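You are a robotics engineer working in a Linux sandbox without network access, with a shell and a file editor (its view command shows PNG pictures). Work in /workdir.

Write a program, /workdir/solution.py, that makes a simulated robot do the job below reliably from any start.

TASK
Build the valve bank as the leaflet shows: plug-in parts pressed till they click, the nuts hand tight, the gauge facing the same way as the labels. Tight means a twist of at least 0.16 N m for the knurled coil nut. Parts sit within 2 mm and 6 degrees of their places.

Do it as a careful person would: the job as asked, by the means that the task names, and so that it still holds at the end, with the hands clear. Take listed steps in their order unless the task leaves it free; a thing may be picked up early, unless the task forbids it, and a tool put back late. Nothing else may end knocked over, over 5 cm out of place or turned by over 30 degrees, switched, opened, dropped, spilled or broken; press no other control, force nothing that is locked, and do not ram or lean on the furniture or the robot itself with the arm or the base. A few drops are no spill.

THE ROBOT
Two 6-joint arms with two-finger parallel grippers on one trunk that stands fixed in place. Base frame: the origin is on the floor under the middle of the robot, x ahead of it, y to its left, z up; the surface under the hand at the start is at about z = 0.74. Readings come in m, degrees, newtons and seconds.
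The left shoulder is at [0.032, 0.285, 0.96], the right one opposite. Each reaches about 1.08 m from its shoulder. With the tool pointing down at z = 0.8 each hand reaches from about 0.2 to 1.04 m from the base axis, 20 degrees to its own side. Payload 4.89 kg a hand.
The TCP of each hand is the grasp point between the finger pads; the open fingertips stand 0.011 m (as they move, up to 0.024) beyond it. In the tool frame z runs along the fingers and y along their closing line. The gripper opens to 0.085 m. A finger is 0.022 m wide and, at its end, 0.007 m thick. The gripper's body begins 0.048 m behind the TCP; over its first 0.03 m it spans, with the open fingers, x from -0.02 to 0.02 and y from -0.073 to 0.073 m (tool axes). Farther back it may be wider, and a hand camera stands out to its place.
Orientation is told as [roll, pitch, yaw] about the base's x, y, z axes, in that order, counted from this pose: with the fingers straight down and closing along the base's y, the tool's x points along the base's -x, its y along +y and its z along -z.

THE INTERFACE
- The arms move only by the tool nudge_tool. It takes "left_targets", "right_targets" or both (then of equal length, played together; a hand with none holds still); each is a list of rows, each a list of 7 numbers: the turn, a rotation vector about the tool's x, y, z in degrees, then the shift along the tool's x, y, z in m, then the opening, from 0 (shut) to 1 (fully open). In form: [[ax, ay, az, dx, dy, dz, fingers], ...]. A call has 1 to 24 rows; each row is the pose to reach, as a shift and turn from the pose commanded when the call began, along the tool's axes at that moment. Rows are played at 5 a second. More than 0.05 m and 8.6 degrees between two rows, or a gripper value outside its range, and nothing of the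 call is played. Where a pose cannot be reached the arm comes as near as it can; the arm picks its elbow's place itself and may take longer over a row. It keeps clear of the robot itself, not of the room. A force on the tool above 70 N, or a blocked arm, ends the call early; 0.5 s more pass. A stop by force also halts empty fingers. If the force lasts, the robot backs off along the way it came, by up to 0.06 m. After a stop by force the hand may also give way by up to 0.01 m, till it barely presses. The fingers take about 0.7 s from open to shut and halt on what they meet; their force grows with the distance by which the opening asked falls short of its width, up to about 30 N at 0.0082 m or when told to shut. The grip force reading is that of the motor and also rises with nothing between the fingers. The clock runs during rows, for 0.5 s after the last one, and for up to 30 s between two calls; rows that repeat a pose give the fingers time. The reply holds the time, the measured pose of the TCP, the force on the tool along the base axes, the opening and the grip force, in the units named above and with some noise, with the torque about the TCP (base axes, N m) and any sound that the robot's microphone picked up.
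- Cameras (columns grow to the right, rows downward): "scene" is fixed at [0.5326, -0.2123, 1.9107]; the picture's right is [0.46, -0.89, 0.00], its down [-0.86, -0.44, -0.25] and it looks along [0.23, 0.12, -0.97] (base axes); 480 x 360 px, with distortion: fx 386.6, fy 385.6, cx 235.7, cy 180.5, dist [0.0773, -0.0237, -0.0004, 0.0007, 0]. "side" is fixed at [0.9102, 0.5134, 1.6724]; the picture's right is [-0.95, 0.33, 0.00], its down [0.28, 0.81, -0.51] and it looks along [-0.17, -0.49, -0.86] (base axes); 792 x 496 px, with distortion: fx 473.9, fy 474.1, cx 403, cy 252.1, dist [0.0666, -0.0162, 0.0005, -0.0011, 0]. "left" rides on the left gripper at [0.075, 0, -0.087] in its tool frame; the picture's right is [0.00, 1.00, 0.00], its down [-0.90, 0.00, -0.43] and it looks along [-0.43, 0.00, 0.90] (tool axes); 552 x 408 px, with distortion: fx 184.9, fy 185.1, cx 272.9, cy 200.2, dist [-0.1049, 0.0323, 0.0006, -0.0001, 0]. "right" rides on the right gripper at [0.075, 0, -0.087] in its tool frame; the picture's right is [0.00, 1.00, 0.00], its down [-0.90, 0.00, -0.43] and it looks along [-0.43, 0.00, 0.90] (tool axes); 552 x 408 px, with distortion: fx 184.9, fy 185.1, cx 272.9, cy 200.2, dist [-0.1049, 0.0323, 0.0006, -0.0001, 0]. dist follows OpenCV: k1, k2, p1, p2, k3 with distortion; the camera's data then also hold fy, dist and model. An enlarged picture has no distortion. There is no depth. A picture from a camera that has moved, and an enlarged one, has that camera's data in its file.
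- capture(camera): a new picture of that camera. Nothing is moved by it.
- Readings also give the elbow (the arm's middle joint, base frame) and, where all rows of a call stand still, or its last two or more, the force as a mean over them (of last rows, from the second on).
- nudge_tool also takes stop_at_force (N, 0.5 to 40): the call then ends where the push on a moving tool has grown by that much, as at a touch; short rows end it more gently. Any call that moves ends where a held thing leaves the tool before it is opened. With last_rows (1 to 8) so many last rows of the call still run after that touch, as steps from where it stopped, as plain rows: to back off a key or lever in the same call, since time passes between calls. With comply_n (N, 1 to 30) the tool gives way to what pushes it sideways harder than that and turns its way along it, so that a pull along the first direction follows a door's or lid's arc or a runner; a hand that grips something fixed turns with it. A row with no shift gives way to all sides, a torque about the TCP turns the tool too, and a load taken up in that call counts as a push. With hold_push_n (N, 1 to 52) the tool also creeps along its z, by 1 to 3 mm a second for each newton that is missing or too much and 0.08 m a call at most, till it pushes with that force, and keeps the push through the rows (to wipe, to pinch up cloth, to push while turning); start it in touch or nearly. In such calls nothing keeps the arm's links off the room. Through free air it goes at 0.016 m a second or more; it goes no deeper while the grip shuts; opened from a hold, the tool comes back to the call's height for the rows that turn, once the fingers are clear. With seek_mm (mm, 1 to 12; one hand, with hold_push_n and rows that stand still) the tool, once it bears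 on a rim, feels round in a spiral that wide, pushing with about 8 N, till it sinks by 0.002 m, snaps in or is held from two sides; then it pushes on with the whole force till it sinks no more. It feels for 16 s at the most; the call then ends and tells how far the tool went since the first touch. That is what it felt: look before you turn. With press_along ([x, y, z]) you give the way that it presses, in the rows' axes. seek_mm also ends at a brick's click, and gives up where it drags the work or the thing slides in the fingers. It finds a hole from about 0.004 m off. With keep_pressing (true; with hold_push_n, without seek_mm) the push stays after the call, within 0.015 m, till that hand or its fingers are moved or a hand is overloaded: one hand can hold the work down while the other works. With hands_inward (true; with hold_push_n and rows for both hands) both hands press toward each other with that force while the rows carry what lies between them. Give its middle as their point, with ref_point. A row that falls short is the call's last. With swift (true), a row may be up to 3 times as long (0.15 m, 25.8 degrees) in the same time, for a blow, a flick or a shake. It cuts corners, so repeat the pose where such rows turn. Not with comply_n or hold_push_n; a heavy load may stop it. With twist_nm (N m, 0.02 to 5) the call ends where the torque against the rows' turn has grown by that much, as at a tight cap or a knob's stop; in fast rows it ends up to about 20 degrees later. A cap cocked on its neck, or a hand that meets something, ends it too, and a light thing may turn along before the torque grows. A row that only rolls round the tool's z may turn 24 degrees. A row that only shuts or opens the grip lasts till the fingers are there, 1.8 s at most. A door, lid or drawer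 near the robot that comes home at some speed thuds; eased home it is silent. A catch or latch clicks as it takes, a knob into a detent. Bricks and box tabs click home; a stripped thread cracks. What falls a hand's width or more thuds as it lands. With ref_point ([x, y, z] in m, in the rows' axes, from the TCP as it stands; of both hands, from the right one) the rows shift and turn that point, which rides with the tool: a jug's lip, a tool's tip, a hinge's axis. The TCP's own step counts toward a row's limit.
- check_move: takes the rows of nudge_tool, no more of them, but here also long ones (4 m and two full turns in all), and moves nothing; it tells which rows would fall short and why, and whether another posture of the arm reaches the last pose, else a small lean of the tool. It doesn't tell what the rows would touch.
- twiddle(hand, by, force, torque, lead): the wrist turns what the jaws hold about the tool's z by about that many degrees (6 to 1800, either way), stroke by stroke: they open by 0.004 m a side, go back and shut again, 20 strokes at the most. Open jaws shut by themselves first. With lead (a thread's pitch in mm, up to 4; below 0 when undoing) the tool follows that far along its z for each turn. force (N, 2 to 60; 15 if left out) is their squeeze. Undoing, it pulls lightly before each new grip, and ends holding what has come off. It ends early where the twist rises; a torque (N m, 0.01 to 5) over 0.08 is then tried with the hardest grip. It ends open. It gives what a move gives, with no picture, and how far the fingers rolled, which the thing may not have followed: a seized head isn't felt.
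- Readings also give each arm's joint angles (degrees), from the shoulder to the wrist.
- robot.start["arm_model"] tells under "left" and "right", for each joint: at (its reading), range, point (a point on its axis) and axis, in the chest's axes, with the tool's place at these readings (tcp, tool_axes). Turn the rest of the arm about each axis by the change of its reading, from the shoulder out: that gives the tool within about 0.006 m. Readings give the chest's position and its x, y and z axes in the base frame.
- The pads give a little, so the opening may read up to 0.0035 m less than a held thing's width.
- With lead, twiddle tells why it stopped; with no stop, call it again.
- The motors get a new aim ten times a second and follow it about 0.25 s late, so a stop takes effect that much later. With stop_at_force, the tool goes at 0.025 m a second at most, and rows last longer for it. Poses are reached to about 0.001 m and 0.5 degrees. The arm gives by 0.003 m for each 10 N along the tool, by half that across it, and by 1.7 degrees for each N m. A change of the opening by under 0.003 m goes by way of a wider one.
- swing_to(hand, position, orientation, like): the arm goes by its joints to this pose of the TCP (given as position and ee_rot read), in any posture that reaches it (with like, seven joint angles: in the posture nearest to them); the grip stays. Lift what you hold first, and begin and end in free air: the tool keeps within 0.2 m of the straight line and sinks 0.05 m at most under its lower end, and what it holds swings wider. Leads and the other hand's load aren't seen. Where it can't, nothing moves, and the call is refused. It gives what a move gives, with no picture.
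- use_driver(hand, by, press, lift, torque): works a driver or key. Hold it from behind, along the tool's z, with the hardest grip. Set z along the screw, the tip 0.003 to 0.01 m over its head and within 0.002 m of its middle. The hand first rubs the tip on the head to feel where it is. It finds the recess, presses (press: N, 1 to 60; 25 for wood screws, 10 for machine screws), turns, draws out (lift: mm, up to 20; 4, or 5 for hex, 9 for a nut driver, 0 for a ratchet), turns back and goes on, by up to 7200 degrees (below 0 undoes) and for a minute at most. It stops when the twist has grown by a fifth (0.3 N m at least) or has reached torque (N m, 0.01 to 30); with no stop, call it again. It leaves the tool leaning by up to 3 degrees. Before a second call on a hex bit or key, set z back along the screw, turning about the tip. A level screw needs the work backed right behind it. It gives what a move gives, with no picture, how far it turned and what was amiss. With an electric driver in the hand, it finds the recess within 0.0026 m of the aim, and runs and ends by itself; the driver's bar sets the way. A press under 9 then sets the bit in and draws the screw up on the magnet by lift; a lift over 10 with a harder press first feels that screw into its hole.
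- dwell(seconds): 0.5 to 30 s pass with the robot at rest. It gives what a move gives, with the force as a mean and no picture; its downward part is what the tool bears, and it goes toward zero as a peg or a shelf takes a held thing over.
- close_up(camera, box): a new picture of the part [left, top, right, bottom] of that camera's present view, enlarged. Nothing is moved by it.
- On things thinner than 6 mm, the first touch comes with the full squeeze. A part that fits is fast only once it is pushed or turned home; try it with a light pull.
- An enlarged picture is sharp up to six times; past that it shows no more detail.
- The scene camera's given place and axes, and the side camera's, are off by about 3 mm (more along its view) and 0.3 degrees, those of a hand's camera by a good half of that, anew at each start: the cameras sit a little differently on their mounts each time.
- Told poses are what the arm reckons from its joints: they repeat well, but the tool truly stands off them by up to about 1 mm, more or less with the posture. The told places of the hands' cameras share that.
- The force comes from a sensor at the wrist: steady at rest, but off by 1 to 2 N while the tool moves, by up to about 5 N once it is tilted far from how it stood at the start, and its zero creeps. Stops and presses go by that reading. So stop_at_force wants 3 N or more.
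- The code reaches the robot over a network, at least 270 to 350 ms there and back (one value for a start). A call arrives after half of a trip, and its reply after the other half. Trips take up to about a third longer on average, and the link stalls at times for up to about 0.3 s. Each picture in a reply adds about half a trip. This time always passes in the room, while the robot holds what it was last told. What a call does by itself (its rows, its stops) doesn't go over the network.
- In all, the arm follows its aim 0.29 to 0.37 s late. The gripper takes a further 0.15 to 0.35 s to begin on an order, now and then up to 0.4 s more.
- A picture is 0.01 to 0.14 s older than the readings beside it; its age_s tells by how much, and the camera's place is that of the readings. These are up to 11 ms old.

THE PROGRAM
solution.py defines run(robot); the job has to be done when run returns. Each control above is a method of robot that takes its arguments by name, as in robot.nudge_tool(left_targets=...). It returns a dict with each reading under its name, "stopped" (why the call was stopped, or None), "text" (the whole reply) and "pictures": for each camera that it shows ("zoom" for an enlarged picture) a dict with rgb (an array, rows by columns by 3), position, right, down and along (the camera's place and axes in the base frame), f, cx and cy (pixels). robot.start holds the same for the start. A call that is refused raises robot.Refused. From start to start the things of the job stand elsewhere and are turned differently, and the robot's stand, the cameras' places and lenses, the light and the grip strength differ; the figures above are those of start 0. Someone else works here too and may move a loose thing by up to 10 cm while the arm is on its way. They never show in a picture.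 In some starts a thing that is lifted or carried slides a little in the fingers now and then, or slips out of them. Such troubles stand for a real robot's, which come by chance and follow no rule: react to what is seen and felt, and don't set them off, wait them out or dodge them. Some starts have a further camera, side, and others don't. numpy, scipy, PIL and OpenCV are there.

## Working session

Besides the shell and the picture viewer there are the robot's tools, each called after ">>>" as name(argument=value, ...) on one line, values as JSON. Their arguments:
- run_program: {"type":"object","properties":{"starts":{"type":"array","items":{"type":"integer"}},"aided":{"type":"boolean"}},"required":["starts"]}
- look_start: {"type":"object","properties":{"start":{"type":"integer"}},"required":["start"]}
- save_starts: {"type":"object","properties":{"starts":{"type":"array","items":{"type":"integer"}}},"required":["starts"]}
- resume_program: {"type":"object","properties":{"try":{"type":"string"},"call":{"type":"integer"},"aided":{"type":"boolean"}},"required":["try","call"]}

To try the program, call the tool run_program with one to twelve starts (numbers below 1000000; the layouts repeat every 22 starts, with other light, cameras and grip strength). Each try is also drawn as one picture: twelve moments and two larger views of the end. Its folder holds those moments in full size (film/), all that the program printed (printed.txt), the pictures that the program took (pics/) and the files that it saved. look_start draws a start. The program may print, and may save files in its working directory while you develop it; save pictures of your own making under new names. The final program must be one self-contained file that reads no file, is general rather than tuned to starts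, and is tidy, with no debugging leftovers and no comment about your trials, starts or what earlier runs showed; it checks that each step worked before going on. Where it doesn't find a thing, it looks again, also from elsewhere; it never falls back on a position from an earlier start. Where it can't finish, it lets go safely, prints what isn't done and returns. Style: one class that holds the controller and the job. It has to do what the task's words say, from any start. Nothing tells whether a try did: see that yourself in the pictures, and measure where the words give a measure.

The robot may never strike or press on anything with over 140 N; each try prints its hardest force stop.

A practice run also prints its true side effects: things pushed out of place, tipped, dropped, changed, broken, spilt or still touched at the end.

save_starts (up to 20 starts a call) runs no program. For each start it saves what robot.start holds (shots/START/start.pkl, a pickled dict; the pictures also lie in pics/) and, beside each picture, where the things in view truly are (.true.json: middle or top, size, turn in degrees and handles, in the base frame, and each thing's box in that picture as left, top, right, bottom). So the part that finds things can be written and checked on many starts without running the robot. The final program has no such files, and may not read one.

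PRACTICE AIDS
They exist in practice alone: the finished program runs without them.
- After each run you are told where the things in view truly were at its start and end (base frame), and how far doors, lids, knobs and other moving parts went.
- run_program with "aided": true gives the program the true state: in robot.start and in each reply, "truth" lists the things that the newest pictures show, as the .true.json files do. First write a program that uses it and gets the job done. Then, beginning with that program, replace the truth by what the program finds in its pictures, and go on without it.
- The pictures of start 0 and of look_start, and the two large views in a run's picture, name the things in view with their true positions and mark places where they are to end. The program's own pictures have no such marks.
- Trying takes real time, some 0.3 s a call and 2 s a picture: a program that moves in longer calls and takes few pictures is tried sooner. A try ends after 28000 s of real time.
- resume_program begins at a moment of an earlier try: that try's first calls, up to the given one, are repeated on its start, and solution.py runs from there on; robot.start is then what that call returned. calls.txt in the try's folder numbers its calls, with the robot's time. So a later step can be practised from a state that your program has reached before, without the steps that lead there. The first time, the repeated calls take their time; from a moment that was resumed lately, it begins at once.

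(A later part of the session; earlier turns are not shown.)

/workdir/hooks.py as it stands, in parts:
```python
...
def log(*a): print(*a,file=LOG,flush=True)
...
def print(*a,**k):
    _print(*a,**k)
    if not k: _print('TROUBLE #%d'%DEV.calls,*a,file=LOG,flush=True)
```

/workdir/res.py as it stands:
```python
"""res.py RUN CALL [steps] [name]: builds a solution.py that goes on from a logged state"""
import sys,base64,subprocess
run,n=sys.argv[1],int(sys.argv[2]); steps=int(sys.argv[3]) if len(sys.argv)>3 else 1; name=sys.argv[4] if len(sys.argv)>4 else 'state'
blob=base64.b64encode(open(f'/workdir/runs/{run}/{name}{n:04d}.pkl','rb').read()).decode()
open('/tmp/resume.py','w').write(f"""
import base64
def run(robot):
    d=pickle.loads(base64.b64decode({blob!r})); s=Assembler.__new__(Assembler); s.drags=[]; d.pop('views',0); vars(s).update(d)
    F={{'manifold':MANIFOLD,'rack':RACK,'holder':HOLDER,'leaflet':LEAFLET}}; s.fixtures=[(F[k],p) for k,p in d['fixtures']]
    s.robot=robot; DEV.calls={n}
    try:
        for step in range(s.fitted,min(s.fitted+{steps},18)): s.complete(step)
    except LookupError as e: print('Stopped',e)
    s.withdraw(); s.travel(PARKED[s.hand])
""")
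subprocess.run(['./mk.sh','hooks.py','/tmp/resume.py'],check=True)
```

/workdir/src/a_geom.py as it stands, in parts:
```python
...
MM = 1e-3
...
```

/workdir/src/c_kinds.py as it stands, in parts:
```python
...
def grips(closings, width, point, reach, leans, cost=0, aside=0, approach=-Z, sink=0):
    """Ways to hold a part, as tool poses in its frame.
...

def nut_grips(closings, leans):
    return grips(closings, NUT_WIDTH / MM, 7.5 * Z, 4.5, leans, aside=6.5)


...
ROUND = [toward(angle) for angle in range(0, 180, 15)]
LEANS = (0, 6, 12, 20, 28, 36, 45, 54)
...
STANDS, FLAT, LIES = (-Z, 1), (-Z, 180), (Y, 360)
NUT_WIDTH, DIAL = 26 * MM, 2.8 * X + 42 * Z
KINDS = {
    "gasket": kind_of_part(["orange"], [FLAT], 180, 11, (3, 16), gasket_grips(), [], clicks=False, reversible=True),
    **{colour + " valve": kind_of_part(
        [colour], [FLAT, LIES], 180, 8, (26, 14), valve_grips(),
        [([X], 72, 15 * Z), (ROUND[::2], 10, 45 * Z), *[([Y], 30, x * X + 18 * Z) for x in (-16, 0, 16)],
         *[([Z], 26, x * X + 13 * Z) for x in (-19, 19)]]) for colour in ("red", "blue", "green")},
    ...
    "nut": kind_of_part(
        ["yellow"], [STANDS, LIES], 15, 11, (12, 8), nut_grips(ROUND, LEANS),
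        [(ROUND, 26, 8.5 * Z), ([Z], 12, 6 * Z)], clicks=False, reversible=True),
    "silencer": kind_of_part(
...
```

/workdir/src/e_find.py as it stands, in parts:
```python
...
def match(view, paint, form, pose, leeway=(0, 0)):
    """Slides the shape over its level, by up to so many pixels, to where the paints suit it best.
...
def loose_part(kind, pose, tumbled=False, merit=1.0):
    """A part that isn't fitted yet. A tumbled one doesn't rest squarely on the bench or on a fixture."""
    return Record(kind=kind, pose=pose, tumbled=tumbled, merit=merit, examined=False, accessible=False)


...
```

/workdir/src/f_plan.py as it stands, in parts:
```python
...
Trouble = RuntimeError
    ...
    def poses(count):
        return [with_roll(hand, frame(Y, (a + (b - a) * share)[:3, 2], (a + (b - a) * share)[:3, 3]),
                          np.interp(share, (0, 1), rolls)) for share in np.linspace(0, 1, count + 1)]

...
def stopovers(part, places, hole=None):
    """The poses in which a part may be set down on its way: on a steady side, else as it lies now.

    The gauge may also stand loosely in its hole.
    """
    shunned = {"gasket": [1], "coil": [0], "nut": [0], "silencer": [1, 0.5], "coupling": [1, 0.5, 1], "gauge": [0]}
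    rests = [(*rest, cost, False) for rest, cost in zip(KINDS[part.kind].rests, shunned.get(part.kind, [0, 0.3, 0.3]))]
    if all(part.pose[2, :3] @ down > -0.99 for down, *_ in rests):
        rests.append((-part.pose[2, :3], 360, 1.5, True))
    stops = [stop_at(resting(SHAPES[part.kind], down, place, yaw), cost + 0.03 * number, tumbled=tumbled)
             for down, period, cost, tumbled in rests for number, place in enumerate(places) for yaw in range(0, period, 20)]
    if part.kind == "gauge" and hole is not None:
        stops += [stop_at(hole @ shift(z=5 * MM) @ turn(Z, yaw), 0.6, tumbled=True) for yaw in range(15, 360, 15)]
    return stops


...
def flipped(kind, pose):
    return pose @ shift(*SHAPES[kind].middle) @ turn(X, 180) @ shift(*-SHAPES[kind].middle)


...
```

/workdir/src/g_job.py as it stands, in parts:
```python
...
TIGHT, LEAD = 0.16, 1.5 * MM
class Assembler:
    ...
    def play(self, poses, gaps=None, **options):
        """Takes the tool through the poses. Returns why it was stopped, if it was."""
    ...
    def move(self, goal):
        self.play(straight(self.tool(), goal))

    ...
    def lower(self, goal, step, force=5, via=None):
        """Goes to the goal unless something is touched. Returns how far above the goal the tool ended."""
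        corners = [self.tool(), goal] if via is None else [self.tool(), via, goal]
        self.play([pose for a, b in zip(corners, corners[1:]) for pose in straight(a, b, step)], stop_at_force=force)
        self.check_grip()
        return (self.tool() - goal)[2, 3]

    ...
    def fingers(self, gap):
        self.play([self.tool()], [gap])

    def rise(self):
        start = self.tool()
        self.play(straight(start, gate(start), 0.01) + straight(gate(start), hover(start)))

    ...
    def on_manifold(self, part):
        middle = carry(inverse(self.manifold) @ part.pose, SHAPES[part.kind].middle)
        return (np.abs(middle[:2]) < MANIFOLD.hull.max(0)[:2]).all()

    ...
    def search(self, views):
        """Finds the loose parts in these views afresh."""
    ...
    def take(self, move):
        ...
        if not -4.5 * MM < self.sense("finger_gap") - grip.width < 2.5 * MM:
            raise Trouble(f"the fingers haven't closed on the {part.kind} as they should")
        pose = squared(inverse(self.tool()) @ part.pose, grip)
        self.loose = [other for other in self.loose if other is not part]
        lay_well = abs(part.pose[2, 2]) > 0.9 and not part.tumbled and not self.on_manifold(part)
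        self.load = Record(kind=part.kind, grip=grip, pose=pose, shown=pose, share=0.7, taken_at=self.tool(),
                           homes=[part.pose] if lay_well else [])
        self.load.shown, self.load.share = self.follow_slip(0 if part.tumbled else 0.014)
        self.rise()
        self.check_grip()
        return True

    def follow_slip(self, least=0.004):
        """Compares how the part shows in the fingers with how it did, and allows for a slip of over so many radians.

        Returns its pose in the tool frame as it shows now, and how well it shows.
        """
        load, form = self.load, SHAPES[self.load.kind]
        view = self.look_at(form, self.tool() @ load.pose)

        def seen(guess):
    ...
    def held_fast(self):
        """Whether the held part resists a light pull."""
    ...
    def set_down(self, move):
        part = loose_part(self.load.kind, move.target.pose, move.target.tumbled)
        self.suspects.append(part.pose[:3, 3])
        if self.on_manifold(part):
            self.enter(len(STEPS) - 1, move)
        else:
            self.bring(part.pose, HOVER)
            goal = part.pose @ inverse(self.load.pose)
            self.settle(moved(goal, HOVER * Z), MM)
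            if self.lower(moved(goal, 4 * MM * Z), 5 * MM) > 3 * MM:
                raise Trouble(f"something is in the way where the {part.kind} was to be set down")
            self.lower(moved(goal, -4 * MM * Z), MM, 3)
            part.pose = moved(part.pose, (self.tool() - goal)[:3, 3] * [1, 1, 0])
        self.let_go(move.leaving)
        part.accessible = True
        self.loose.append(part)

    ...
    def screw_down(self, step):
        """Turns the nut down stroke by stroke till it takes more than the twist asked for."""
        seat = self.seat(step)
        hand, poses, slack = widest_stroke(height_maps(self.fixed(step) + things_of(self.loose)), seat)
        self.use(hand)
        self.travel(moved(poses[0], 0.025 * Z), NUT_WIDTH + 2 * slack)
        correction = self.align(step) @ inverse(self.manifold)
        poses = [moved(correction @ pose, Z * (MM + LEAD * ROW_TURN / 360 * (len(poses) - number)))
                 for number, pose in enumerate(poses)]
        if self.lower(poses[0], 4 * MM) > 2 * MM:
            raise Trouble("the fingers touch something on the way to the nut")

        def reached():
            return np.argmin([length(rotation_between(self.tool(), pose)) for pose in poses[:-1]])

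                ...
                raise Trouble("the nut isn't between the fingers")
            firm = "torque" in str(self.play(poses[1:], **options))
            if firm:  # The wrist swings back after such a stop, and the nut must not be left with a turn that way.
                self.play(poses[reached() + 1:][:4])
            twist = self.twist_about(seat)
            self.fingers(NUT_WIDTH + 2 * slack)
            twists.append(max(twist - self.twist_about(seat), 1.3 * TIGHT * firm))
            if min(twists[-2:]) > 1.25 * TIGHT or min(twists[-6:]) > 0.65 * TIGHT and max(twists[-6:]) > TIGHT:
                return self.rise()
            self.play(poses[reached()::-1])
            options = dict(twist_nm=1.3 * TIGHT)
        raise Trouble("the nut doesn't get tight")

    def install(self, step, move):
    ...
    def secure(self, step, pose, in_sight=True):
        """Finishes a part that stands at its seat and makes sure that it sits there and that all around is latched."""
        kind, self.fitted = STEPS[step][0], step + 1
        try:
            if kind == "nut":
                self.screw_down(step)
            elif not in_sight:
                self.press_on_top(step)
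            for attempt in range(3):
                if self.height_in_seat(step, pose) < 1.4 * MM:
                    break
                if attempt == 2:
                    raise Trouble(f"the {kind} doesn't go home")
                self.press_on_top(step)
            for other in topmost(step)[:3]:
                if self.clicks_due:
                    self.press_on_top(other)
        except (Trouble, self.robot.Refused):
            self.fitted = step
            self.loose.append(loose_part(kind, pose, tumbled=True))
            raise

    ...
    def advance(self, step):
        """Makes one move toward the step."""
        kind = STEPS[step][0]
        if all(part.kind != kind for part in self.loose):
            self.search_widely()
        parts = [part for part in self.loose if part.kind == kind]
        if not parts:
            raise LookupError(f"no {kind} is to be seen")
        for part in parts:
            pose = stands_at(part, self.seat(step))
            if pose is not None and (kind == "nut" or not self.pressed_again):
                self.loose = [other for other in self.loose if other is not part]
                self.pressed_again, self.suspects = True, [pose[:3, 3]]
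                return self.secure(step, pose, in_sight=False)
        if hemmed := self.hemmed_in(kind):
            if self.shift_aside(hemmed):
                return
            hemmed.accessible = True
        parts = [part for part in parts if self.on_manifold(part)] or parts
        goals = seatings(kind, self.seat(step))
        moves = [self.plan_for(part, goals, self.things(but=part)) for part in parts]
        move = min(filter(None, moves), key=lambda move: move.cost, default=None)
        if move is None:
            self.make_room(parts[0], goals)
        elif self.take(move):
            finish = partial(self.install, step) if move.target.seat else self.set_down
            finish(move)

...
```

```bash
cd /workdir && cat > t14.py <<'E'
import re,glob
for f in sorted(glob.glob('/workdir/runs/0[12][0-9]_*/log.txt')):
    L=open(f).read().split('\n'); take=None; seq=[]; nutz=None
    for l in L:
        if l.startswith('TAKE'): take=l; seq=[]
        m=re.match(r'\s+fit#\d+ nut ([\d.]+) \[([^\]]*)\]',l)
        if m: nutz=[float(x) for x in m[2].split()]; toolz=prev[0] if 'prev' in dir() else None
        m=re.match(r'\s+#(\d+) \d+s (\S+) [lr] \[([^\]]*)\] \[([^\]]*)\] F \[([^\]]*)\](.*)',l)
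        if m:
            p=[float(x) for x in m[3].split()]; r=[float(x) for x in m[4].split()]; F=[float(x) for x in m[5].split()]
            if take and ' nut' in take and (m[2].startswith('lower<feel') or m[2].startswith('install<') or 'relieve<install' in m[2]):
                seq.append('%s z%.1f F%s %s'%(m[2][:5],p[2]-toolz[2]+nutz[2],F,'STOP' if 'stopped' in m[6] else '')+(' '+re.search(r"snap|pop|click|crack",m[6])[0] if re.search(r"snap|pop|click|crack",m[6]) else ''))
                if m[2].startswith('install<'): print(f.split('/')[-2][:3]+f.split('start')[-1].split('/')[0].rjust(3),'#'+m[1],' | '.join(seq))
            prev=(p,r)
E
python3 t14.py
```

```text
016  0 #381 insta z837.4 F[-1.6, -0.7, 3.3] 
016  0 #480 insta z837.1 F[0.0, 0.4, 1.8] 
016  0 #581 insta z837.0 F[-0.2, -0.3, 3.2] 
016 12 #302 insta z826.0 F[0.5, 1.0, 1.2] 
016 12 #339 insta z823.0 F[-0.2, 1.2, 0.4] 
016 12 #370 insta z826.2 F[-0.3, 1.6, 0.0] 
016 13 #439 insta z837.2 F[-3.5, 0.0, 1.5] 
016 13 #549 move< z837.5 F[-0.8, -1.4, 4.0]  | insta z837.2 F[0.7, 0.5, 0.5] 
016 13 #678 move< z838.3 F[0.5, -0.5, 4.7]  | insta z838.6 F[-0.2, -0.4, 4.1] 
016 21 #313 insta z836.5 F[-0.7, -1.1, 4.2] 
016 21 #396 insta z836.8 F[-1.0, -0.5, 3.3] 
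016 21 #649 insta z835.3 F[0.7, -0.2, 1.8] 
016  3 #327 insta z836.2 F[0.0, -1.0, 2.1] 
016  3 #437 insta z836.3 F[-2.2, -0.1, 2.6] 
016  3 #539 insta z836.2 F[-2.7, -1.5, 1.9] 
016  5 #314 insta z836.6 F[0.4, 1.4, 2.6] 
016  5 #489 move< z837.0 F[-0.6, -1.9, 5.2]  | insta z837.0 F[-1.3, -0.1, 1.6] 
016  5 #529 insta z835.3 F[0.7, 1.2, 1.4] 
017 22 #331 lower z834.5 F[0.3, 1.4, -0.3] STOP | insta z834.1 F[-1.4, 0.6, 2.2] 
017 22 #418 lower z834.8 F[0.3, 1.5, -1.1] STOP | insta z834.4 F[0.0, 0.7, 2.7] 
017 22 #503 lower z835.2 F[0.3, 1.2, 0.2] STOP | insta z834.7 F[-0.4, 1.3, 3.1] 
017 35 #324 lower z834.7 F[0.9, -0.4, 0.0] STOP | insta z834.4 F[-0.5, 0.1, 2.9] 
017 35 #403 lower z834.5 F[-0.3, 0.7, -0.1] STOP | insta z834.1 F[0.3, 0.7, 2.8] 
017 35 #479 lower z835.2 F[-0.9, 0.6, -0.7]  | insta z834.7 F[-3.1, 1.2, 1.5] 
017 43 #367 lower z836.1 F[0.6, 0.4, 0.4]  | insta z835.0 F[0.8, 0.4, 2.9] 
017 43 #447 lower z835.6 F[0.5, 0.4, 0.8] STOP | insta z835.3 F[0.9, 1.3, 2.6] 
017 43 #527 lower z835.7 F[2.6, 0.5, -1.1]  | insta z834.5 F[-1.8, 0.5, 2.9] 
018 29 #546 lower z834.9 F[0.6, -0.2, 0.1] STOP | insta z834.7 F[0.4, 1.0, 2.0] 
018 29 #665 lower z835.7 F[0.4, 0.2, 1.1]  | insta z827.9 F[0.2, 0.1, 0.2] 
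018 29 #683 lower z834.6 F[0.8, 0.3, 0.6] STOP | insta z834.1 F[0.2, 0.0, 1.1] 
019 44 #1222 lower z835.5 F[-0.1, 0.1, 0.2]  | insta z834.7 F[-3.3, 0.5, 3.0] 
019 44 #1288 lower z835.7 F[0.6, -0.2, 0.5]  | insta z826.9 F[-0.7, 0.1, 2.5] 
019 48 #452 lower z834.9 F[0.6, 0.4, 1.0] STOP | insta z834.5 F[0.4, 0.3, 3.5] 
019 49 #536 lower z835.1 F[-0.3, -1.5, -0.1] STOP | insta z834.6 F[0.9, -1.6, 2.9] 
019 49 #660 lower z835.3 F[-0.6, -1.4, 1.1] STOP | insta z834.8 F[-0.1, -1.7, 3.6] 
019 49 #699 lower z836.2 F[-0.4, -1.4, 0.1]  | insta z835.0 F[-0.4, -0.9, 2.6] 
019 50 #547 lower z835.0 F[0.2, 1.1, -0.9] STOP | insta z834.8 F[-1.5, -3.0, 4.5] 
019 50 #693 lower z836.3 F[-1.8, 0.0, -1.7]  | insta z835.4 F[-3.1, -0.9, 2.8] 
019 50 #739 lower z836.9 F[-1.4, 0.9, -1.1]  | insta z835.4 F[-3.4, -0.9, 3.0] 
019 52 #487 lower z834.5 F[-1.5, 0.8, 1.1] STOP | insta z834.1 F[-1.0, 0.2, 1.1] 
019 52 #574 lower z834.9 F[-0.6, 2.8, 0.6]  | insta z834.6 F[1.8, 0.4, 3.7] 
019 52 #606 lower z835.6 F[0.7, -0.8, 0.5] STOP | insta z835.3 F[0.6, 0.0, 3.5] 
019 53 #536 lower z836.5 F[0.4, -0.1, 2.5]  | lower z834.7 F[0.3, 0.0, 0.4] STOP | insta z834.4 F[-0.7, 1.5, 1.9] 
019 53 #621 lower z835.7 F[1.2, 0.4, -1.0] STOP | insta z835.5 F[0.1, 0.0, 3.3] 
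021 48 #663 lower z834.7 F[-0.9, 1.1, 1.2]  | insta z827.2 F[0.8, 0.0, 2.5] 
```

```bash
cd /workdir && ls runs | tail -30; ls runs/018_start29 | grep -v -E '^(o|r)[0-9]|state|search' ; ls shots/0/pics | head; python3 -c "
import json,glob
f=sorted(glob.glob('shots/0/pics/*scene*.true.json'))[0]
d=json.load(open(f))
for t in (d if isinstance(d,list) else d.get('things',d)):
    if 'nut' in str(t) or 'coil' in str(t): print(t)
"; sed -n 375,400p src/g_job.py; grep -n "def loose_part" -A12 src/e_find.py; grep -n "reversible" src/*.py
```

```text
016_start12
016_start13
016_start21
016_start3
016_start5
017_start22
017_start25
017_start35
017_start43
018_start23
018_start24
018_start26
018_start28
018_start29
018_start32
018_start34
018_start38
018_start42
018_start47
019_start44
019_start45
019_start46
019_start48
019_start49
019_start50
019_start52
019_start53
020_start48
021_start48
022_start46
calls.txt
film
film.png
fits.pkl
log.txt
pics
printed.txt
solution.py
000_left.json
000_left.png
000_left.true.json
000_right.json
000_right.png
000_right.true.json
000_scene.json
000_scene.png
000_scene.true.json
000_side.json
{'name': 'solenoid coil', 'centre': [0.782, 0.269, 0.755], 'size': [0.032, 0.032, 0.03], 'yaw': 180.0, 'tilt': 0, 'foot_top_z': [0.74, 0.77], 'box': [132, 130, 144, 142]}
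{'name': 'solenoid coil', 'centre': [0.841, 0.357, 0.755], 'size': [0.032, 0.032, 0.03], 'yaw': -130.0, 'tilt': 0, 'foot_top_z': [0.74, 0.77], 'box': [118, 102, 130, 115]}
{'name': 'solenoid coil', 'centre': [0.696, 0.315, 0.755], 'size': [0.032, 0.032, 0.03], 'yaw': -6.0, 'tilt': 0, 'foot_top_z': [0.74, 0.77]}
{'name': 'knurled coil nut', 'centre': [0.693, 0.196, 0.746], 'size': [0.026, 0.026, 0.012], 'yaw': 97.0, 'tilt': 0, 'foot_top_z': [0.74, 0.752], 'box': [140, 166, 150, 176]}
{'name': 'knurled coil nut', 'centre': [0.724, -0.013, 0.746], 'size': [0.026, 0.026, 0.012], 'yaw': 51.0, 'tilt': 0, 'foot_top_z': [0.74, 0.752], 'box': [204, 188, 212, 197]}
{'name': 'knurled coil nut', 'centre': [0.632, 0.094, 0.746], 'size': [0.026, 0.026, 0.012], 'yaw': 91.0, 'tilt': 0, 'foot_top_z': [0.74, 0.752], 'box': [159, 198, 167, 208]}

    def put_back(self):
        """Sets the held part down where it came from, or else on a free place, by touch."""
        load, maps = self.load, height_maps(self.things())
        places = free_places(maps, self.area)
        stops = stopovers(loose_part(load.kind, load.taken_at @ load.pose), places)
        poses = load.homes + [stop.pose for stop in sorted(stops, key=lambda stop: stop.cost)]
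        low = carry(load.taken_at @ load.pose, SHAPES[load.kind].hull)[:, 2].min()
        goals = [pose @ inverse(load.pose) for pose in poses]
        goals += [moved(load.taken_at, place - [*load.taken_at[:2, 3], low]) for place in places]
        for goal in goals:
            if reachable(self.hand, np.array([goal, hover(goal)])).all() and goal[2, 2] < -0.5:
                if tier := best_fit(maps, self.hand, [moved(goal, 3 * MM * Z)], load.grip.width):
                    self.suspects = [self.suspects[-1], (goal @ load.pose)[:3, 3]]
                    self.travel(moved(goal, HOVER * Z))
                    self.lower(moved(goal, -5 * MM * Z), 2.2 * MM, 3)
                    return self.let_go(tier.slack)
        self.travel(hover(load.taken_at))
        self.lower(load.taken_at, 2 * MM, 3)
        self.let_go(3 * MM)

    # -------- fitting

    def align(self, step):
        """The manifold's pose as it shows from where the hand is now."""
        view = self.look(self.seat(step)[:3, 3] * [1, 1, 0] + Z * (self.manifold[2, 3] + 0.01), 0.075)
190:def loose_part(kind, pose, tumbled=False, merit=1.0):
191-    """A part that isn't fitted yet. A tumbled one doesn't rest squarely on the bench or on a fixture."""
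192-    return Record(kind=kind, pose=pose, tumbled=tumbled, merit=merit, examined=False, accessible=False)
193-
194-
195-def things_of(parts):
196-    return [(SHAPES[part.kind], part.pose) for part in parts]
197-
198-
199-def among(views, things, form, pose):
200-    """The views, knowing which of the (shape, pose) things may stand in front of this shape."""
201-    distances = [length(carry(place, other.middle) - carry(pose, form.middle)) for other, place in things]
202-    near = [(other, place) for (other, place), distance in zip(things, distances)
src/c_kinds.py:85:def kind_of_part(paints, rests, symmetry, entry, top, ways, spans, clicks=True, reversible=False):
src/c_kinds.py:91:    each place where the fingers can close on it. A reversible part fits either way up.
src/c_kinds.py:94:                  clicks=clicks, reversible=reversible)
src/c_kinds.py:103:    "gasket": kind_of_part(["orange"], [FLAT], 180, 11, (3, 16), gasket_grips(), [], clicks=False, reversible=True),
src/c_kinds.py:114:        [(ROUND, 32, 20 * Z), ([Z], 30, 15 * Z)], clicks=False, reversible=True),
src/c_kinds.py:117:        [(ROUND, 26, 8.5 * Z), ([Z], 12, 6 * Z)], clicks=False, reversible=True),
src/e_find.py:253:           if height > -0.1 or not KINDS[kind].reversible]
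src/f_plan.py:208:    poses = [part.pose, flipped(part.kind, part.pose)] if KINDS[part.kind].reversible else [part.pose]
```

```bash
cd /workdir && cat src/e_find.py
```

```text
# ---------------------------------------------------------------- telling things by colour and outline

HUES = {"wood": (22, 38, 0.3), "red": (-15, 12, 0.45), "orange": (12, 29, 0.6), "brass": (38, 50, 0.35),
        "yellow": (50, 66, 0.42), "green": (100, 160, 0.45), "blue": (223, 250, 0.45)}
PAINT = {name: number for number, name in enumerate(["hidden", "metal", "bench", "white", "dark", *HUES])}


def bench_colour(views):
    """The colour that one camera gives the grey bench, which fills most of its views."""
    pixels = np.vstack([view.rgb[::4, ::4].reshape(-1, 3) for view in views]).astype(float) + 1
    tints = pixels / pixels.mean(1, keepdims=True)
    return np.median(pixels[length(tints - np.median(tints, 0)) < 0.06], 0)


def paints(view, bench):
    """The number of the paint in each pixel."""
    balanced = cv2.GaussianBlur((view.rgb / bench).astype(np.float32), (0, 0), 0.8)
    hue, saturation, value = cv2.split(cv2.cvtColor(balanced, cv2.COLOR_RGB2HSV))
    found = np.select([value < 0.58, saturation > 0.3, value > 1.33, value > 0.68],
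                      [PAINT[name] for name in ("dark", "metal", "white", "bench")], PAINT["metal"]).astype(np.uint8)
    for name, (low, high, least) in HUES.items():
        dimmest = 0.45 if name == "wood" else 0.3
        found[((hue - low) % 360 < high - low) & (saturation > least) & (value > dimmest)] = PAINT[name]
    for form, pose in view.blockers:
        found[silhouette(view, form, pose, 3)] = PAINT["hidden"]
    return found


def render(view, form, pose, corner=(0, 0), size=None):
    """The paints of a shape as the view would show them, in a window of the picture."""
    canvas = np.zeros(tuple(view.size if size is None else size)[::-1], np.uint8)
    solids = [carry(pose, corners) for corners in form.corners]
    for number in np.argsort([-length(corners.mean(0) - view.eye) for corners in solids]):
        if ((solids[number] - view.eye) @ view.pose[:3, 2]).min() > 0.01:
            outline = cv2.convexHull(((project(view, solids[number]) - corner) * 16).astype(np.int32))
            cv2.fillConvexPoly(canvas, outline, PAINT[form.colours[number]], shift=4)
    return canvas


def grown(mask, pixels):
    disc = cv2.getStructuringElement(cv2.MORPH_ELLIPSE, (2 * abs(pixels) + 1,) * 2)
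    return (cv2.dilate if pixels > 0 else cv2.erode)(mask.astype(np.uint8), disc) > 0


def silhouette(view, form, pose, margin=0):
    return grown(render(view, form, pose), margin)


def on_level(view, pixels, height):
    """Where the pixels' lines of sight meet a level plane."""
    rays = np.concatenate([(pixels - view.centre) / view.focal, np.ones_like(pixels[..., :1])], -1) @ view.pose[:3, :3].T
    return view.eye + rays * (height - view.eye[2]) / np.minimum(rays[..., 2:], -1e-3)


def match(view, paint, form, pose, leeway=(0, 0)):
    """Slides the shape over its level, by up to so many pixels, to where the paints suit it best.

    Returns that pose and how well they suit, up to 1.
    """
    middle = carry(pose, form.middle)
    rim = int(max(2, 3 * MM * view.focal[0] / ((middle - view.eye) @ view.pose[:3, 2])))
    outline = project(view, carry(pose, form.hull))
    corner = np.floor(outline.min(0)).astype(int) - rim - 2
    size = np.minimum(np.ceil(outline.max(0)).astype(int) + rim + 3 - corner, 2 * view.size)
    drawn = render(view, form, pose, corner, size)
    outside = ~grown(drawn, 1)
    leeway = np.array(leeway, int)
    window = cv2.warpAffine(paint, np.hstack([np.eye(2), (leeway - corner)[:, None]]), tuple(size + 2 * leeway),
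                            flags=cv2.INTER_NEAREST, borderValue=PAINT["metal"])
    numbers, areas = np.unique(drawn[drawn > PAINT["metal"]], return_counts=True)
    weights = np.zeros(len(PAINT))
    weights[numbers] = areas ** -0.3 / (areas ** 0.7).sum()
    layers = [(0.4 * (window == PAINT["hidden"]) - 0.3 * (window == PAINT["bench"]), weights[drawn])]
    layers += [(window == number, weights[number] * ((drawn == number) - 0.6 * (grown(drawn == number, rim + 1) & outside)))
               for number in numbers]
    merit = sum(cv2.matchTemplate(np.float32(seen), np.float32(wanted), cv2.TM_CCORR) for seen, wanted in layers)
    _, best, _, where = cv2.minMaxLoc(merit)
    place = on_level(view, project(view, middle) + where - leeway, middle[2])
    return moved(pose, place - middle), best


def resting(form, down, place, yaw=0):
    """The shape's pose with this side down and its middle above the place."""
    up = -unit(down)
    pose = turn(Z, yaw) @ inverse(frame(Y if abs(up[1]) < 0.7 else Z, up))
    return moved(pose, place - [*carry(pose, form.middle)[:2], carry(pose, form.hull)[:, 2].min()])


def mosaic(views, height):
    """The paints of all views laid out on a level, and a view from far above that shows them so."""
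    plan = Record(pose=frame(-X, -Z, (0.88, -0.15, height + 20)), size=np.array([640, 320]), focal=np.full(2, 8000.0))
    plan.eye, plan.centre = plan.pose[:3, 3], plan.size / 2
    points = on_level(plan, np.indices(plan.size).T.astype(float), height)
    paint, nearest = np.full(points.shape[:2], PAINT["metal"], np.uint8), np.full(points.shape[:2], np.inf)
    for view in views:
        seen = cv2.remap(view.paint, project(view, points).astype(np.float32), None, cv2.INTER_NEAREST)
        distance = np.where(seen > 0, length(points - view.eye), np.inf)
        paint, nearest = np.where(distance < nearest, seen, paint), np.minimum(distance, nearest)
    return plan, paint


def showing(views, form, pose, share=0.9):
    """The views that show at least that share of the shape."""
    outline = carry(pose, form.hull)
    return [view for view in views if in_picture(view, project(view, outline), 3).mean() > share
            and unblocked(view, outline[::7]).mean() > 0.7]


def find_fixture(views, form, base, level, yaws):
    """The pose of a large thing whose origin is at the height base and whose paints lie near the level."""
    plan, paint = mosaic(views, level)
    if "wood" in form.colours:
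        paint[paint == PAINT["orange"]] = PAINT["wood"]
    start = shift(*plan.eye[:2], base)
    pose, suits = best_of(match(plan, paint, form, start @ turn(Z, yaw), plan.size / 2) for yaw in yaws)
    pose, share = fit(views, form, pose, (8, 8, 0, 0, 0, 4), reaches=(12, 8, 6, 4, 3, 2))
    return pose if suits > 0.25 and share > 0.35 else None


def follow_fixture(views, form, pose):
    """The pose of a loose wooden fixture, which is sought afresh if it doesn't show where it was."""
    views = showing(views, form, pose, 0.3)
    if not views or fit(views, form, pose, (1, 1, 0, 0, 0, 0.5), reaches=(3, 2))[1] > 0.35:
        return pose
    found = find_fixture(views, form, TABLE, TABLE + 0.015, range(-90, 90, 6))
    return pose if found is None else found


def find_leaflet(views, manifold):
    """The leaflet's pose, from the long white edge on which it stands."""
    plan, paint = mosaic(views, TABLE)
    white = np.float32((paint == PAINT["white"]) & ~silhouette(plan, MANIFOLD, manifold, 10))
    strip, found = shape(("white", box((0, 20), (-210, 210), (0, 1))), spacing=20), []
    for yaw in range(-45, 46, 2):
        pose = shift(*plan.eye[:2], TABLE) @ turn(Z, yaw)
        behind, before = (render(plan, strip, pose @ shift(x), plan.centre - 100, (200, 200)) > 0 for x in (0, -0.02))
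        _, best, _, where = cv2.minMaxLoc(cv2.filter2D(white, -1, np.float32(behind) - before, borderType=0))
        found.append((best / behind.sum(), yaw, on_level(plan, np.array(where), TABLE)))
    suits, yaw, place = max(found, key=lambda entry: entry[0])
    pose, share = fit(views, LEAFLET, shift(*place) @ turn(Z, yaw), (5, 20, 0, 0, 0, 2), reaches=(20, 12, 8, 6, 4, 3))
    return pose if suits > 0.2 and share > 0.35 else None


def unexplained(view, things):
    """The view's paints, with those hidden that these things account for."""
    paint = view.paint.copy()
    for form, pose in things:
        drawn = render(view, form, pose)
        for number in np.unique(drawn[drawn > 0]):
            shown = PAINT["white"] if number == PAINT["metal"] else number
            paint[grown(drawn == number, 4) & (paint == shown)] = PAINT["metal"]
        if form is LEAFLET:
            paint[grown(drawn, 3)] = PAINT["hidden"]
    return np.where(paint == PAINT["wood"], np.uint8(PAINT["orange"]), paint)


def patches(view, paint, name):
    """The middle of each patch of one paint that may belong to a part, and how far it spreads, in pixels."""
    per_mm = MM * view.focal[0] / (view.eye[2] - TABLE)
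    core = grown(paint == PAINT[name], -max(1, round((5 if name in ("dark", "white") else 1) * per_mm)))
    _, _, boxes, middles = cv2.connectedComponentsWithStats(core.astype(np.uint8))
    return [(middle, max(width, height) / 2) for (_, _, width, height, area), middle in zip(boxes[1:], middles[1:])
            if area > 6 * per_mm ** 2 and max(width, height) < 130 * per_mm]


def standing_places(view, pixel, supports):
    """Where a part that shows in the pixel may stand: on the table or on one of the (shape, pose) supports."""
    places = []
    for form, pose in supports:
        level = carry(pose, form.corners[-1 if form is RACK else 0])[:, 2].max()
        place = on_level(view, pixel, level + 0.008)
        if depth_in(form, carry(inverse(pose), np.array([*place[:2], level - 0.013]))) > -0.006:
            places.append(place - [0, 0, 0.008])
    return places + [on_level(view, pixel, TABLE + 0.012) - [0, 0, 0.012]]


def shows_other_face(view, pose):
    """Whether the blanking block shows its black holes where this pose has its screws, or the other way round."""
    facing = unit(view.eye - pose[:3, 3]) @ pose[:3, 2]

    def brightness(radius):
        points = carry(pose, np.vstack([circle(radius, 16 * (facing > 0), x) for x, _ in PINS]) * MM)
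        return np.median(cv2.remap(view.tone, np.float32([project(view, points)]), None, cv2.INTER_LINEAR).mean(-1))

    return abs(facing) > 0.5 and (brightness(7.5) - brightness(2) > 0.16) == (facing > 0)


def loose_part(kind, pose, tumbled=False, merit=1.0):
    """A part that isn't fitted yet. A tumbled one doesn't rest squarely on the bench or on a fixture."""
    return Record(kind=kind, pose=pose, tumbled=tumbled, merit=merit, examined=False, accessible=False)


def things_of(parts):
    return [(SHAPES[part.kind], part.pose) for part in parts]


def among(views, things, form, pose):
    """The views, knowing which of the (shape, pose) things may stand in front of this shape."""
    distances = [length(carry(place, other.middle) - carry(pose, form.middle)) for other, place in things]
    near = [(other, place) for (other, place), distance in zip(things, distances)
            if 0.012 * (other is form) < distance < form.radius + other.radius + 0.08]
    return [Record(**{**vars(view), "blockers": view.blockers + near}) for view in views]


def judge(views, things, kind, pose, tumbled):
    """Fits a part to the views that show it. Its merit tells how well both its edges and its paints suit them."""
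    form = SHAPES[kind]
    views = among(showing(views, form, pose), things, form, pose)
    spread, reaches = ((3, 3, 3, 10, 10, 10), (12, 10, 8, 6, 4, 3, 2)) if tumbled else ((3, 3, 0, 0, 0, 8), (8, 6, 4, 3, 2))
    pose, share = fit(views, form, pose, spread, reaches=reaches)
    suits = np.mean([match(view, view.loose, form, pose, (1, 1))[1] for view in views] or [0])
    doubt = np.interp(len(views), (2, 4), (0.62, 0.88)) if tumbled else 1
    return loose_part(kind, pose, tumbled, share ** 1.5 * max(suits, 0) ** 0.5 * doubt)


def resting_guesses(view, kind, supports):
    """The resting poses of this kind of part that suit the view's patches of paint best."""
    form = SHAPES[kind]
    for middle, spread in [patch for name in KINDS[kind].paints for patch in patches(view, view.loose, name)]:
        for place, (down, period) in product(standing_places(view, middle, supports), KINDS[kind].rests):
            leeway = [min(spread, 40) + form.radius * view.focal[0] / length(place - view.eye)] * 2
            pose, suits = best_of(match(view, view.loose, form, resting(form, down, place, yaw), leeway)
                                  for yaw in range(0, period, 15))
            if suits > 0.3:
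                yield pose


def sightings(views, paint):
    """The few points above the bench at which several views show most of a paint that nothing accounts for."""
    points = np.mgrid[0.5:1.2:0.006, -0.9:0.6:0.006, TABLE:TABLE + 0.125:0.006].reshape(3, -1).T
    total, most = np.zeros((2, len(points)))
    for view in views:
        blur = 7 * MM * view.focal[0] / (view.eye[2] - TABLE)
        shown = cv2.GaussianBlur(np.float32(view.loose == PAINT[paint]), (0, 0), blur)
        pixels = project(view, points)
        columns, rows = np.clip(pixels, 0, view.size - 1).astype(int).T
        votes = shown[rows, columns] * in_picture(view, pixels)
        total, most = total + votes, np.maximum(most, votes)
    agreed = total - most
    for _ in range(3):
        if agreed.max() > 0.1:
            point = points[agreed.argmax()]
            agreed[length(points - point) < 0.035] = 0
            yield point


def attitudes(kind):
    """Turns, some 20 degrees apart, that cover all the ways in which this kind of part can look different."""
    heights = np.linspace(1, -1, 110)
    ups = [np.sqrt(1 - height ** 2) * toward(137.5 * number) + height * Z for number, height in enumerate(heights)
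           if height > -0.1 or not KINDS[kind].reversible]
    return [frame(X + 0.01 * Y, up) @ turn(Z, spin) for up in ups
            for spin in (range(0, KINDS[kind].symmetry, 20) if KINDS[kind].symmetry > 60 else [0])]


def tumbled_guesses(views, kind):
    """The poses of this kind of part, turned in any way, that suit the paints in several views best."""
    form, paints_seen = SHAPES[kind], KINDS[kind].paints[-1]
    painted = form.skin[np.array(form.colours)[form.solid] == paints_seen].mean(0)
    for point in sightings(views, paints_seen):
        near = [view for view in views if in_picture(view, project(view, point), 20)]
        near = sorted(near, key=lambda view: length(view.eye - point))[:5]
        found = []
        for attitude in attitudes(kind):
            pose = shift(*point) @ attitude @ shift(*-painted)
            middle, suits = carry(pose, form.middle), 0
            weight, pull = 0.02 * np.eye(3), np.zeros(3)
            for view in near:
                slid, merit = match(view, view.loose, form, pose, [0.014 * view.focal[0] / length(point - view.eye)] * 2)
                sight = unit(middle - view.eye)
                across = (np.eye(3) - np.outer(sight, sight)) * max(merit, 0) ** 2
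                weight, pull, suits = weight + across, pull + across @ (slid - pose)[:3, 3], suits + merit
            found.append((moved(pose, np.linalg.solve(weight, pull)), suits))
        yield from (pose for pose, _ in sorted(found, key=lambda entry: -entry[1])[:10])


def overlap(a, b):
    """How deep two (shape, pose) things reach into each other outside their holes."""
    distance = length(carry(a[1], a[0].middle) - carry(b[1], b[0].middle))
    if not 8 * MM < distance < a[0].radius + b[0].radius:
        return np.inf if distance <= 8 * MM else 0

    def solid(form, points):
        return (length(points[:, None, :2] - form.bores) > 7 * MM).all(1)

    depths = [0]
    for (form, pose), (other, place) in ((a, b), (b, a)):
        points = carry(inverse(pose) @ place, other.skin[solid(other, other.skin)])
        depths.append(depth_in(form, points[solid(form, points)]).max(initial=0))
    return max(depths)


def possible(part, others):
    """Whether a part keeps out of the bench and of the other (shape, pose) things, and doesn't lie under a fixture."""
    form, depth = SHAPES[part.kind], (3 if part.tumbled else 1.4) * MM
    above = carry(part.pose, form.middle) + 4 * MM * Z
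    return carry(part.pose, form.hull)[:, 2].min() > TABLE - depth and all(
        overlap((form, part.pose), (other, pose)) < depth
        and not (other is MANIFOLD and depth_in(other, carry(inverse(pose), above)) > 0 and above[2] < TABLE + 0.012)
        for other, pose in others)


def distinct(kind, poses):
    """The poses without those that look much like an earlier one."""
    hull, kept = SHAPES[kind].hull, []
    for pose in poses:
        points = carry(pose, hull)
        if all(length(points[::len(hull) // 12, None] - other).min(1).max() > 2 * MM for other in kept):
            kept.append(points)
            yield pose


def propped(part):
    """The poses that a part which seems to lie flat would have if it were propped up on one side."""
    form = SHAPES[part.kind]
    middle = carry(part.pose, form.middle)
    return [part.pose] + [moved(turned(part.pose, 16 * toward(angle), middle), Z * rise * MM)
                          for angle, rise in product(range(0, 360, 60), (0, 6))]


def spot(views, wanted, fixed, hints=()):
    """Finds loose parts, at most those in the list of wanted kinds, around and on the fixed (shape, pose) things.

    Those that show clearly at rest are taken first, then the others are sought in all attitudes. hints are parts as
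    they were last known.
    """
    supports = [thing for thing in fixed if any(thing[0] is form for form in (MANIFOLD, RACK, HOLDER))]
    parts, wanted = [], list(wanted)
    for least in (0.62, 0.28):
        things, found = fixed + things_of(parts), []
        for view in views:
            view.loose = unexplained(view, things)
        for kind in sorted(set(wanted)):
            guesses = [pose for view in views for pose in resting_guesses(view, kind, supports)]
            at_rest = [judge(views, things, kind, pose, False) for pose in distinct(kind, guesses)]
            found += at_rest + [judge(views, things, kind, part.pose, part.tumbled) for part in hints if part.kind == kind]
            if least < 0.5:
                guesses = [pose for part in sorted(at_rest, key=lambda part: -part.merit)[:2] for pose in propped(part)]
                guesses += tumbled_guesses(views, kind)
                found += [judge(views, things, kind, pose, True) for pose in distinct(kind, guesses)]
        for part in sorted(found, key=lambda part: -part.merit - 0.03 * part.pose[2, 2] * (not part.tumbled)):
            if part.merit > least and part.kind in wanted and possible(part, fixed + things_of(parts)):
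                parts.append(part)
                wanted.remove(part.kind)
    return parts
```

```bash
cd /workdir && cp -r src old/src_022 && python3 - <<'E'
import re
def sub(f,a,b):
    s=open(f).read(); assert s.count(a)==1,(f,a,s.count(a)); open(f,'w').write(s.replace(a,b))
sub('src/c_kinds.py','''def nut_grips(closings, leans):
    return grips(closings, NUT_WIDTH / MM, 7.5 * Z, 4.5, leans, aside=6.5)
''','''def nut_grips(closings, leans, face=1):
    return grips(closings, NUT_WIDTH / MM, (6 + 1.5 * face) * Z, 4.5, leans, aside=6.5, approach=-face * Z)


def rim_grips(face):
    """Slanting grips with which a nut can be set down on a face as well as on its rim."""
    return grips(ROUND, NUT_WIDTH / MM, (6 + 4.5 * face) * Z, 3.5, (36, 45, 54), 0.5, 1.5, approach=-face * Z)
''')
sub('src/c_kinds.py','''        ["yellow"], [STANDS, LIES], 15, 11, (12, 8), nut_grips(ROUND, LEANS),
''','''        ["yellow"], [STANDS, LIES, (Z, 1)], 15, 11, (12, 8),
        [grip for face in (1, -1) for grip in nut_grips(ROUND, LEANS, face) + rim_grips(face)],
''')
sub('src/c_kinds.py','A reversible part fits either way up.','A reversible part looks the same either way up.')
sub('src/e_find.py','''def loose_part(kind, pose, tumbled=False, merit=1.0):
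    """A part that isn't fitted yet. A tumbled one doesn't rest squarely on the bench or on a fixture."""
    return Record(kind=kind, pose=pose, tumbled=tumbled, merit=merit, examined=False, accessible=False)
''','''def loose_part(kind, pose, tumbled=False, merit=1.0, one_way=False):
    """A part that isn't fitted yet. A tumbled one doesn't rest squarely on the bench or on a fixture.

    Of a one-way part it is known which face must be up, though both look alike.
    """
    return Record(kind=kind, pose=pose, tumbled=tumbled, merit=merit, one_way=one_way, examined=False, accessible=False)
''')
sub('src/f_plan.py','''    poses = [part.pose, flipped(part.kind, part.pose)] if KINDS[part.kind].reversible else [part.pose]
''','''    poses = [part.pose] + [flipped(part.kind, part.pose)] * (KINDS[part.kind].reversible and not part.one_way)
''')
sub('src/f_plan.py','''    shunned = {"gasket": [1], "coil": [0], "nut": [0], "silencer": [1, 0.5], "coupling": [1, 0.5, 1], "gauge": [0]}
''','''    shunned = {"gasket": [1], "coil": [0], "nut": [0, 0.5, 0] if part.one_way else [0], "silencer": [1, 0.5],
               "coupling": [1, 0.5, 1], "gauge": [0]}
''')
sub('src/g_job.py','''        part = loose_part(self.load.kind, move.target.pose, move.target.tumbled)
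''','''        part = loose_part(self.load.kind, move.target.pose, move.target.tumbled, one_way=move.part.one_way)
''')
sub('src/g_job.py','''        """Turns the nut down stroke by stroke till it takes more than the twist asked for."""
''','''        """Turns the nut down stroke by stroke till it takes more than the twist asked for.

        Returns False if it only spins, with no hold on the thread.
        """
''')
sub('src/g_job.py','''                return self.rise()
            self.play(poses[reached()::-1])
            options = dict(twist_nm=1.3 * TIGHT)
        raise Trouble("the nut doesn't get tight")
''','''                self.rise()
                return True
            self.play(poses[reached()::-1])
            options = dict(twist_nm=1.3 * TIGHT)
        self.fingers(0)
        if self.held_fast():
            raise Trouble("the nut doesn't get tight")
        self.lower(poses[0], 2 * MM)
        self.fingers(NUT_WIDTH + 2 * slack)
        self.rise()
        return False
''')
sub('src/g_job.py','''            if kind == "nut":
                self.screw_down(step)
            elif not in_sight:
''','''            if kind == "nut" and not self.screw_down(step):
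                self.fitted = step
                return self.loose.append(loose_part(kind, flipped(kind, pose), one_way=True))
            if kind != "nut" and not in_sight:
''')
sub('src/g_job.py','''        parts = [part for part in parts if self.on_manifold(part)] or parts
''','''        parts = [part for part in parts if self.on_manifold(part) or part.one_way] or parts
''')
sub('res.py',"vars(s).update(d)\n","vars(s).update(d)\n    for p in s.loose: p.one_way=getattr(p,'one_way',False)\n")
E
cat t12.py; cat rp.py | head -40; grep -n "rests" src/*.py
```

```text
from sv import *
def case(arg):
    run,n=arg.split(':'); s,_=state(run,int(n),'state'); kind=STEPS[s.fitted][0]
    for p in s.loose:
        if p.kind==kind and length((p.pose-s.manifold)[:2,3])<0.26:
            t=time.time(); things=s.things(but=p); r=plan_drag(things,p,[])
            print(arg,brief(s,p),'overlap %.1f'%(1000*max(overlap(*things_of([p]),o) for o in things)),r and (r[0],(r[2]*1000).round(),'tilt %.0f'%angle_of(-r[1][0][2,2])),'%.0fs'%(time.time()-t))
for a in sys.argv[1:]: case(a)
from lib import *
import pickle,glob,json
FORMS={**SHAPES,'manifold':MANIFOLD,'rack':RACK,'holder':HOLDER,'leaflet':LEAFLET}
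def records(run):
    out=[]
    with open(f'/workdir/runs/{run}/fits.pkl','rb') as f:
        while True:
            try: r=Record(**pickle.load(f)); r.run=run; out.append(r)
            except EOFError: return out
@lru_cache(maxsize=None)
def picmap(run):
    calls=[int(l.split()[0]) for l in open(f'/workdir/runs/{run}/calls.txt') if 'close_up' in l]
    fs=sorted(glob.glob(f'/workdir/runs/{run}/pics/*zoom.png'),key=lambda f:int(f.split('/')[-1].split('_')[0]))
    return dict(zip(calls,fs))
def view_of(r):
    rgb=cv2.imread(picmap(r.run)[r.n])[:,:,::-1]
    v=make_view(dict(rgb=rgb,f=r.focal[0],fy=r.focal[1],cx=r.centre[0],cy=r.centre[1]),r.pose)
    v.tool=r.tool; v.hand=r.hand
    v.blockers=[(FORMS[n] if n!='gripper' else gripper(round(r.gap/MM)),p) for n,p in r.blockers]
    return v
def draw(view,form,pose,s=1.5):
    im=cv2.resize(view.rgb[:,:,::-1],None,fx=s,fy=s,interpolation=cv2.INTER_CUBIC)
    for u in model_edges(view,form,pose)[1]: cv2.circle(im,(int(round(((u[0]+.5)*s-.5)*16)),int(round(((u[1]+.5)*s-.5)*16))),10,(0,255,255),-1,cv2.LINE_AA,4)
    return im
def sheet(ims,cols,out='/workdir/v.png'):
    while len(ims)%cols: ims.append(ims[0]*0)
    cv2.imwrite(out,np.vstack([np.hstack(ims[i:i+cols]) for i in range(0,len(ims),cols)]))
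def runs(pat): return [p.split('/')[-1] for p in sorted(glob.glob(f'/workdir/runs/{pat}*'))]
np.set_printoptions(precision=2,suppress=True,linewidth=200)
src/c_kinds.py:90:def kind_of_part(paints, rests, symmetry, entry, top, ways, spans, clicks=True, reversible=False):
src/c_kinds.py:93:    rests: each side on which it may lie, with the angle after which it looks the same again as it turns on the bench.
src/c_kinds.py:98:    return Record(paints=paints, rests=rests, symmetry=symmetry, entry=entry * MM, top=top, grips=ways, spans=spans,
src/e_find.py:225:        for place, (down, period) in product(standing_places(view, middle, supports), KINDS[kind].rests):
src/f_plan.py:187:    rests = [(*rest, cost, False) for rest, cost in zip(KINDS[part.kind].rests, shunned.get(part.kind, [0, 0.3, 0.3]))]
src/f_plan.py:188:    if all(part.pose[2, :3] @ down > -0.99 for down, *_ in rests):
src/f_plan.py:189:        rests.append((-part.pose[2, :3], 360, 1.5, True))
src/f_plan.py:191:             for down, period, cost, tumbled in rests for number, place in enumerate(places) for yaw in range(0, period, 20)]
```

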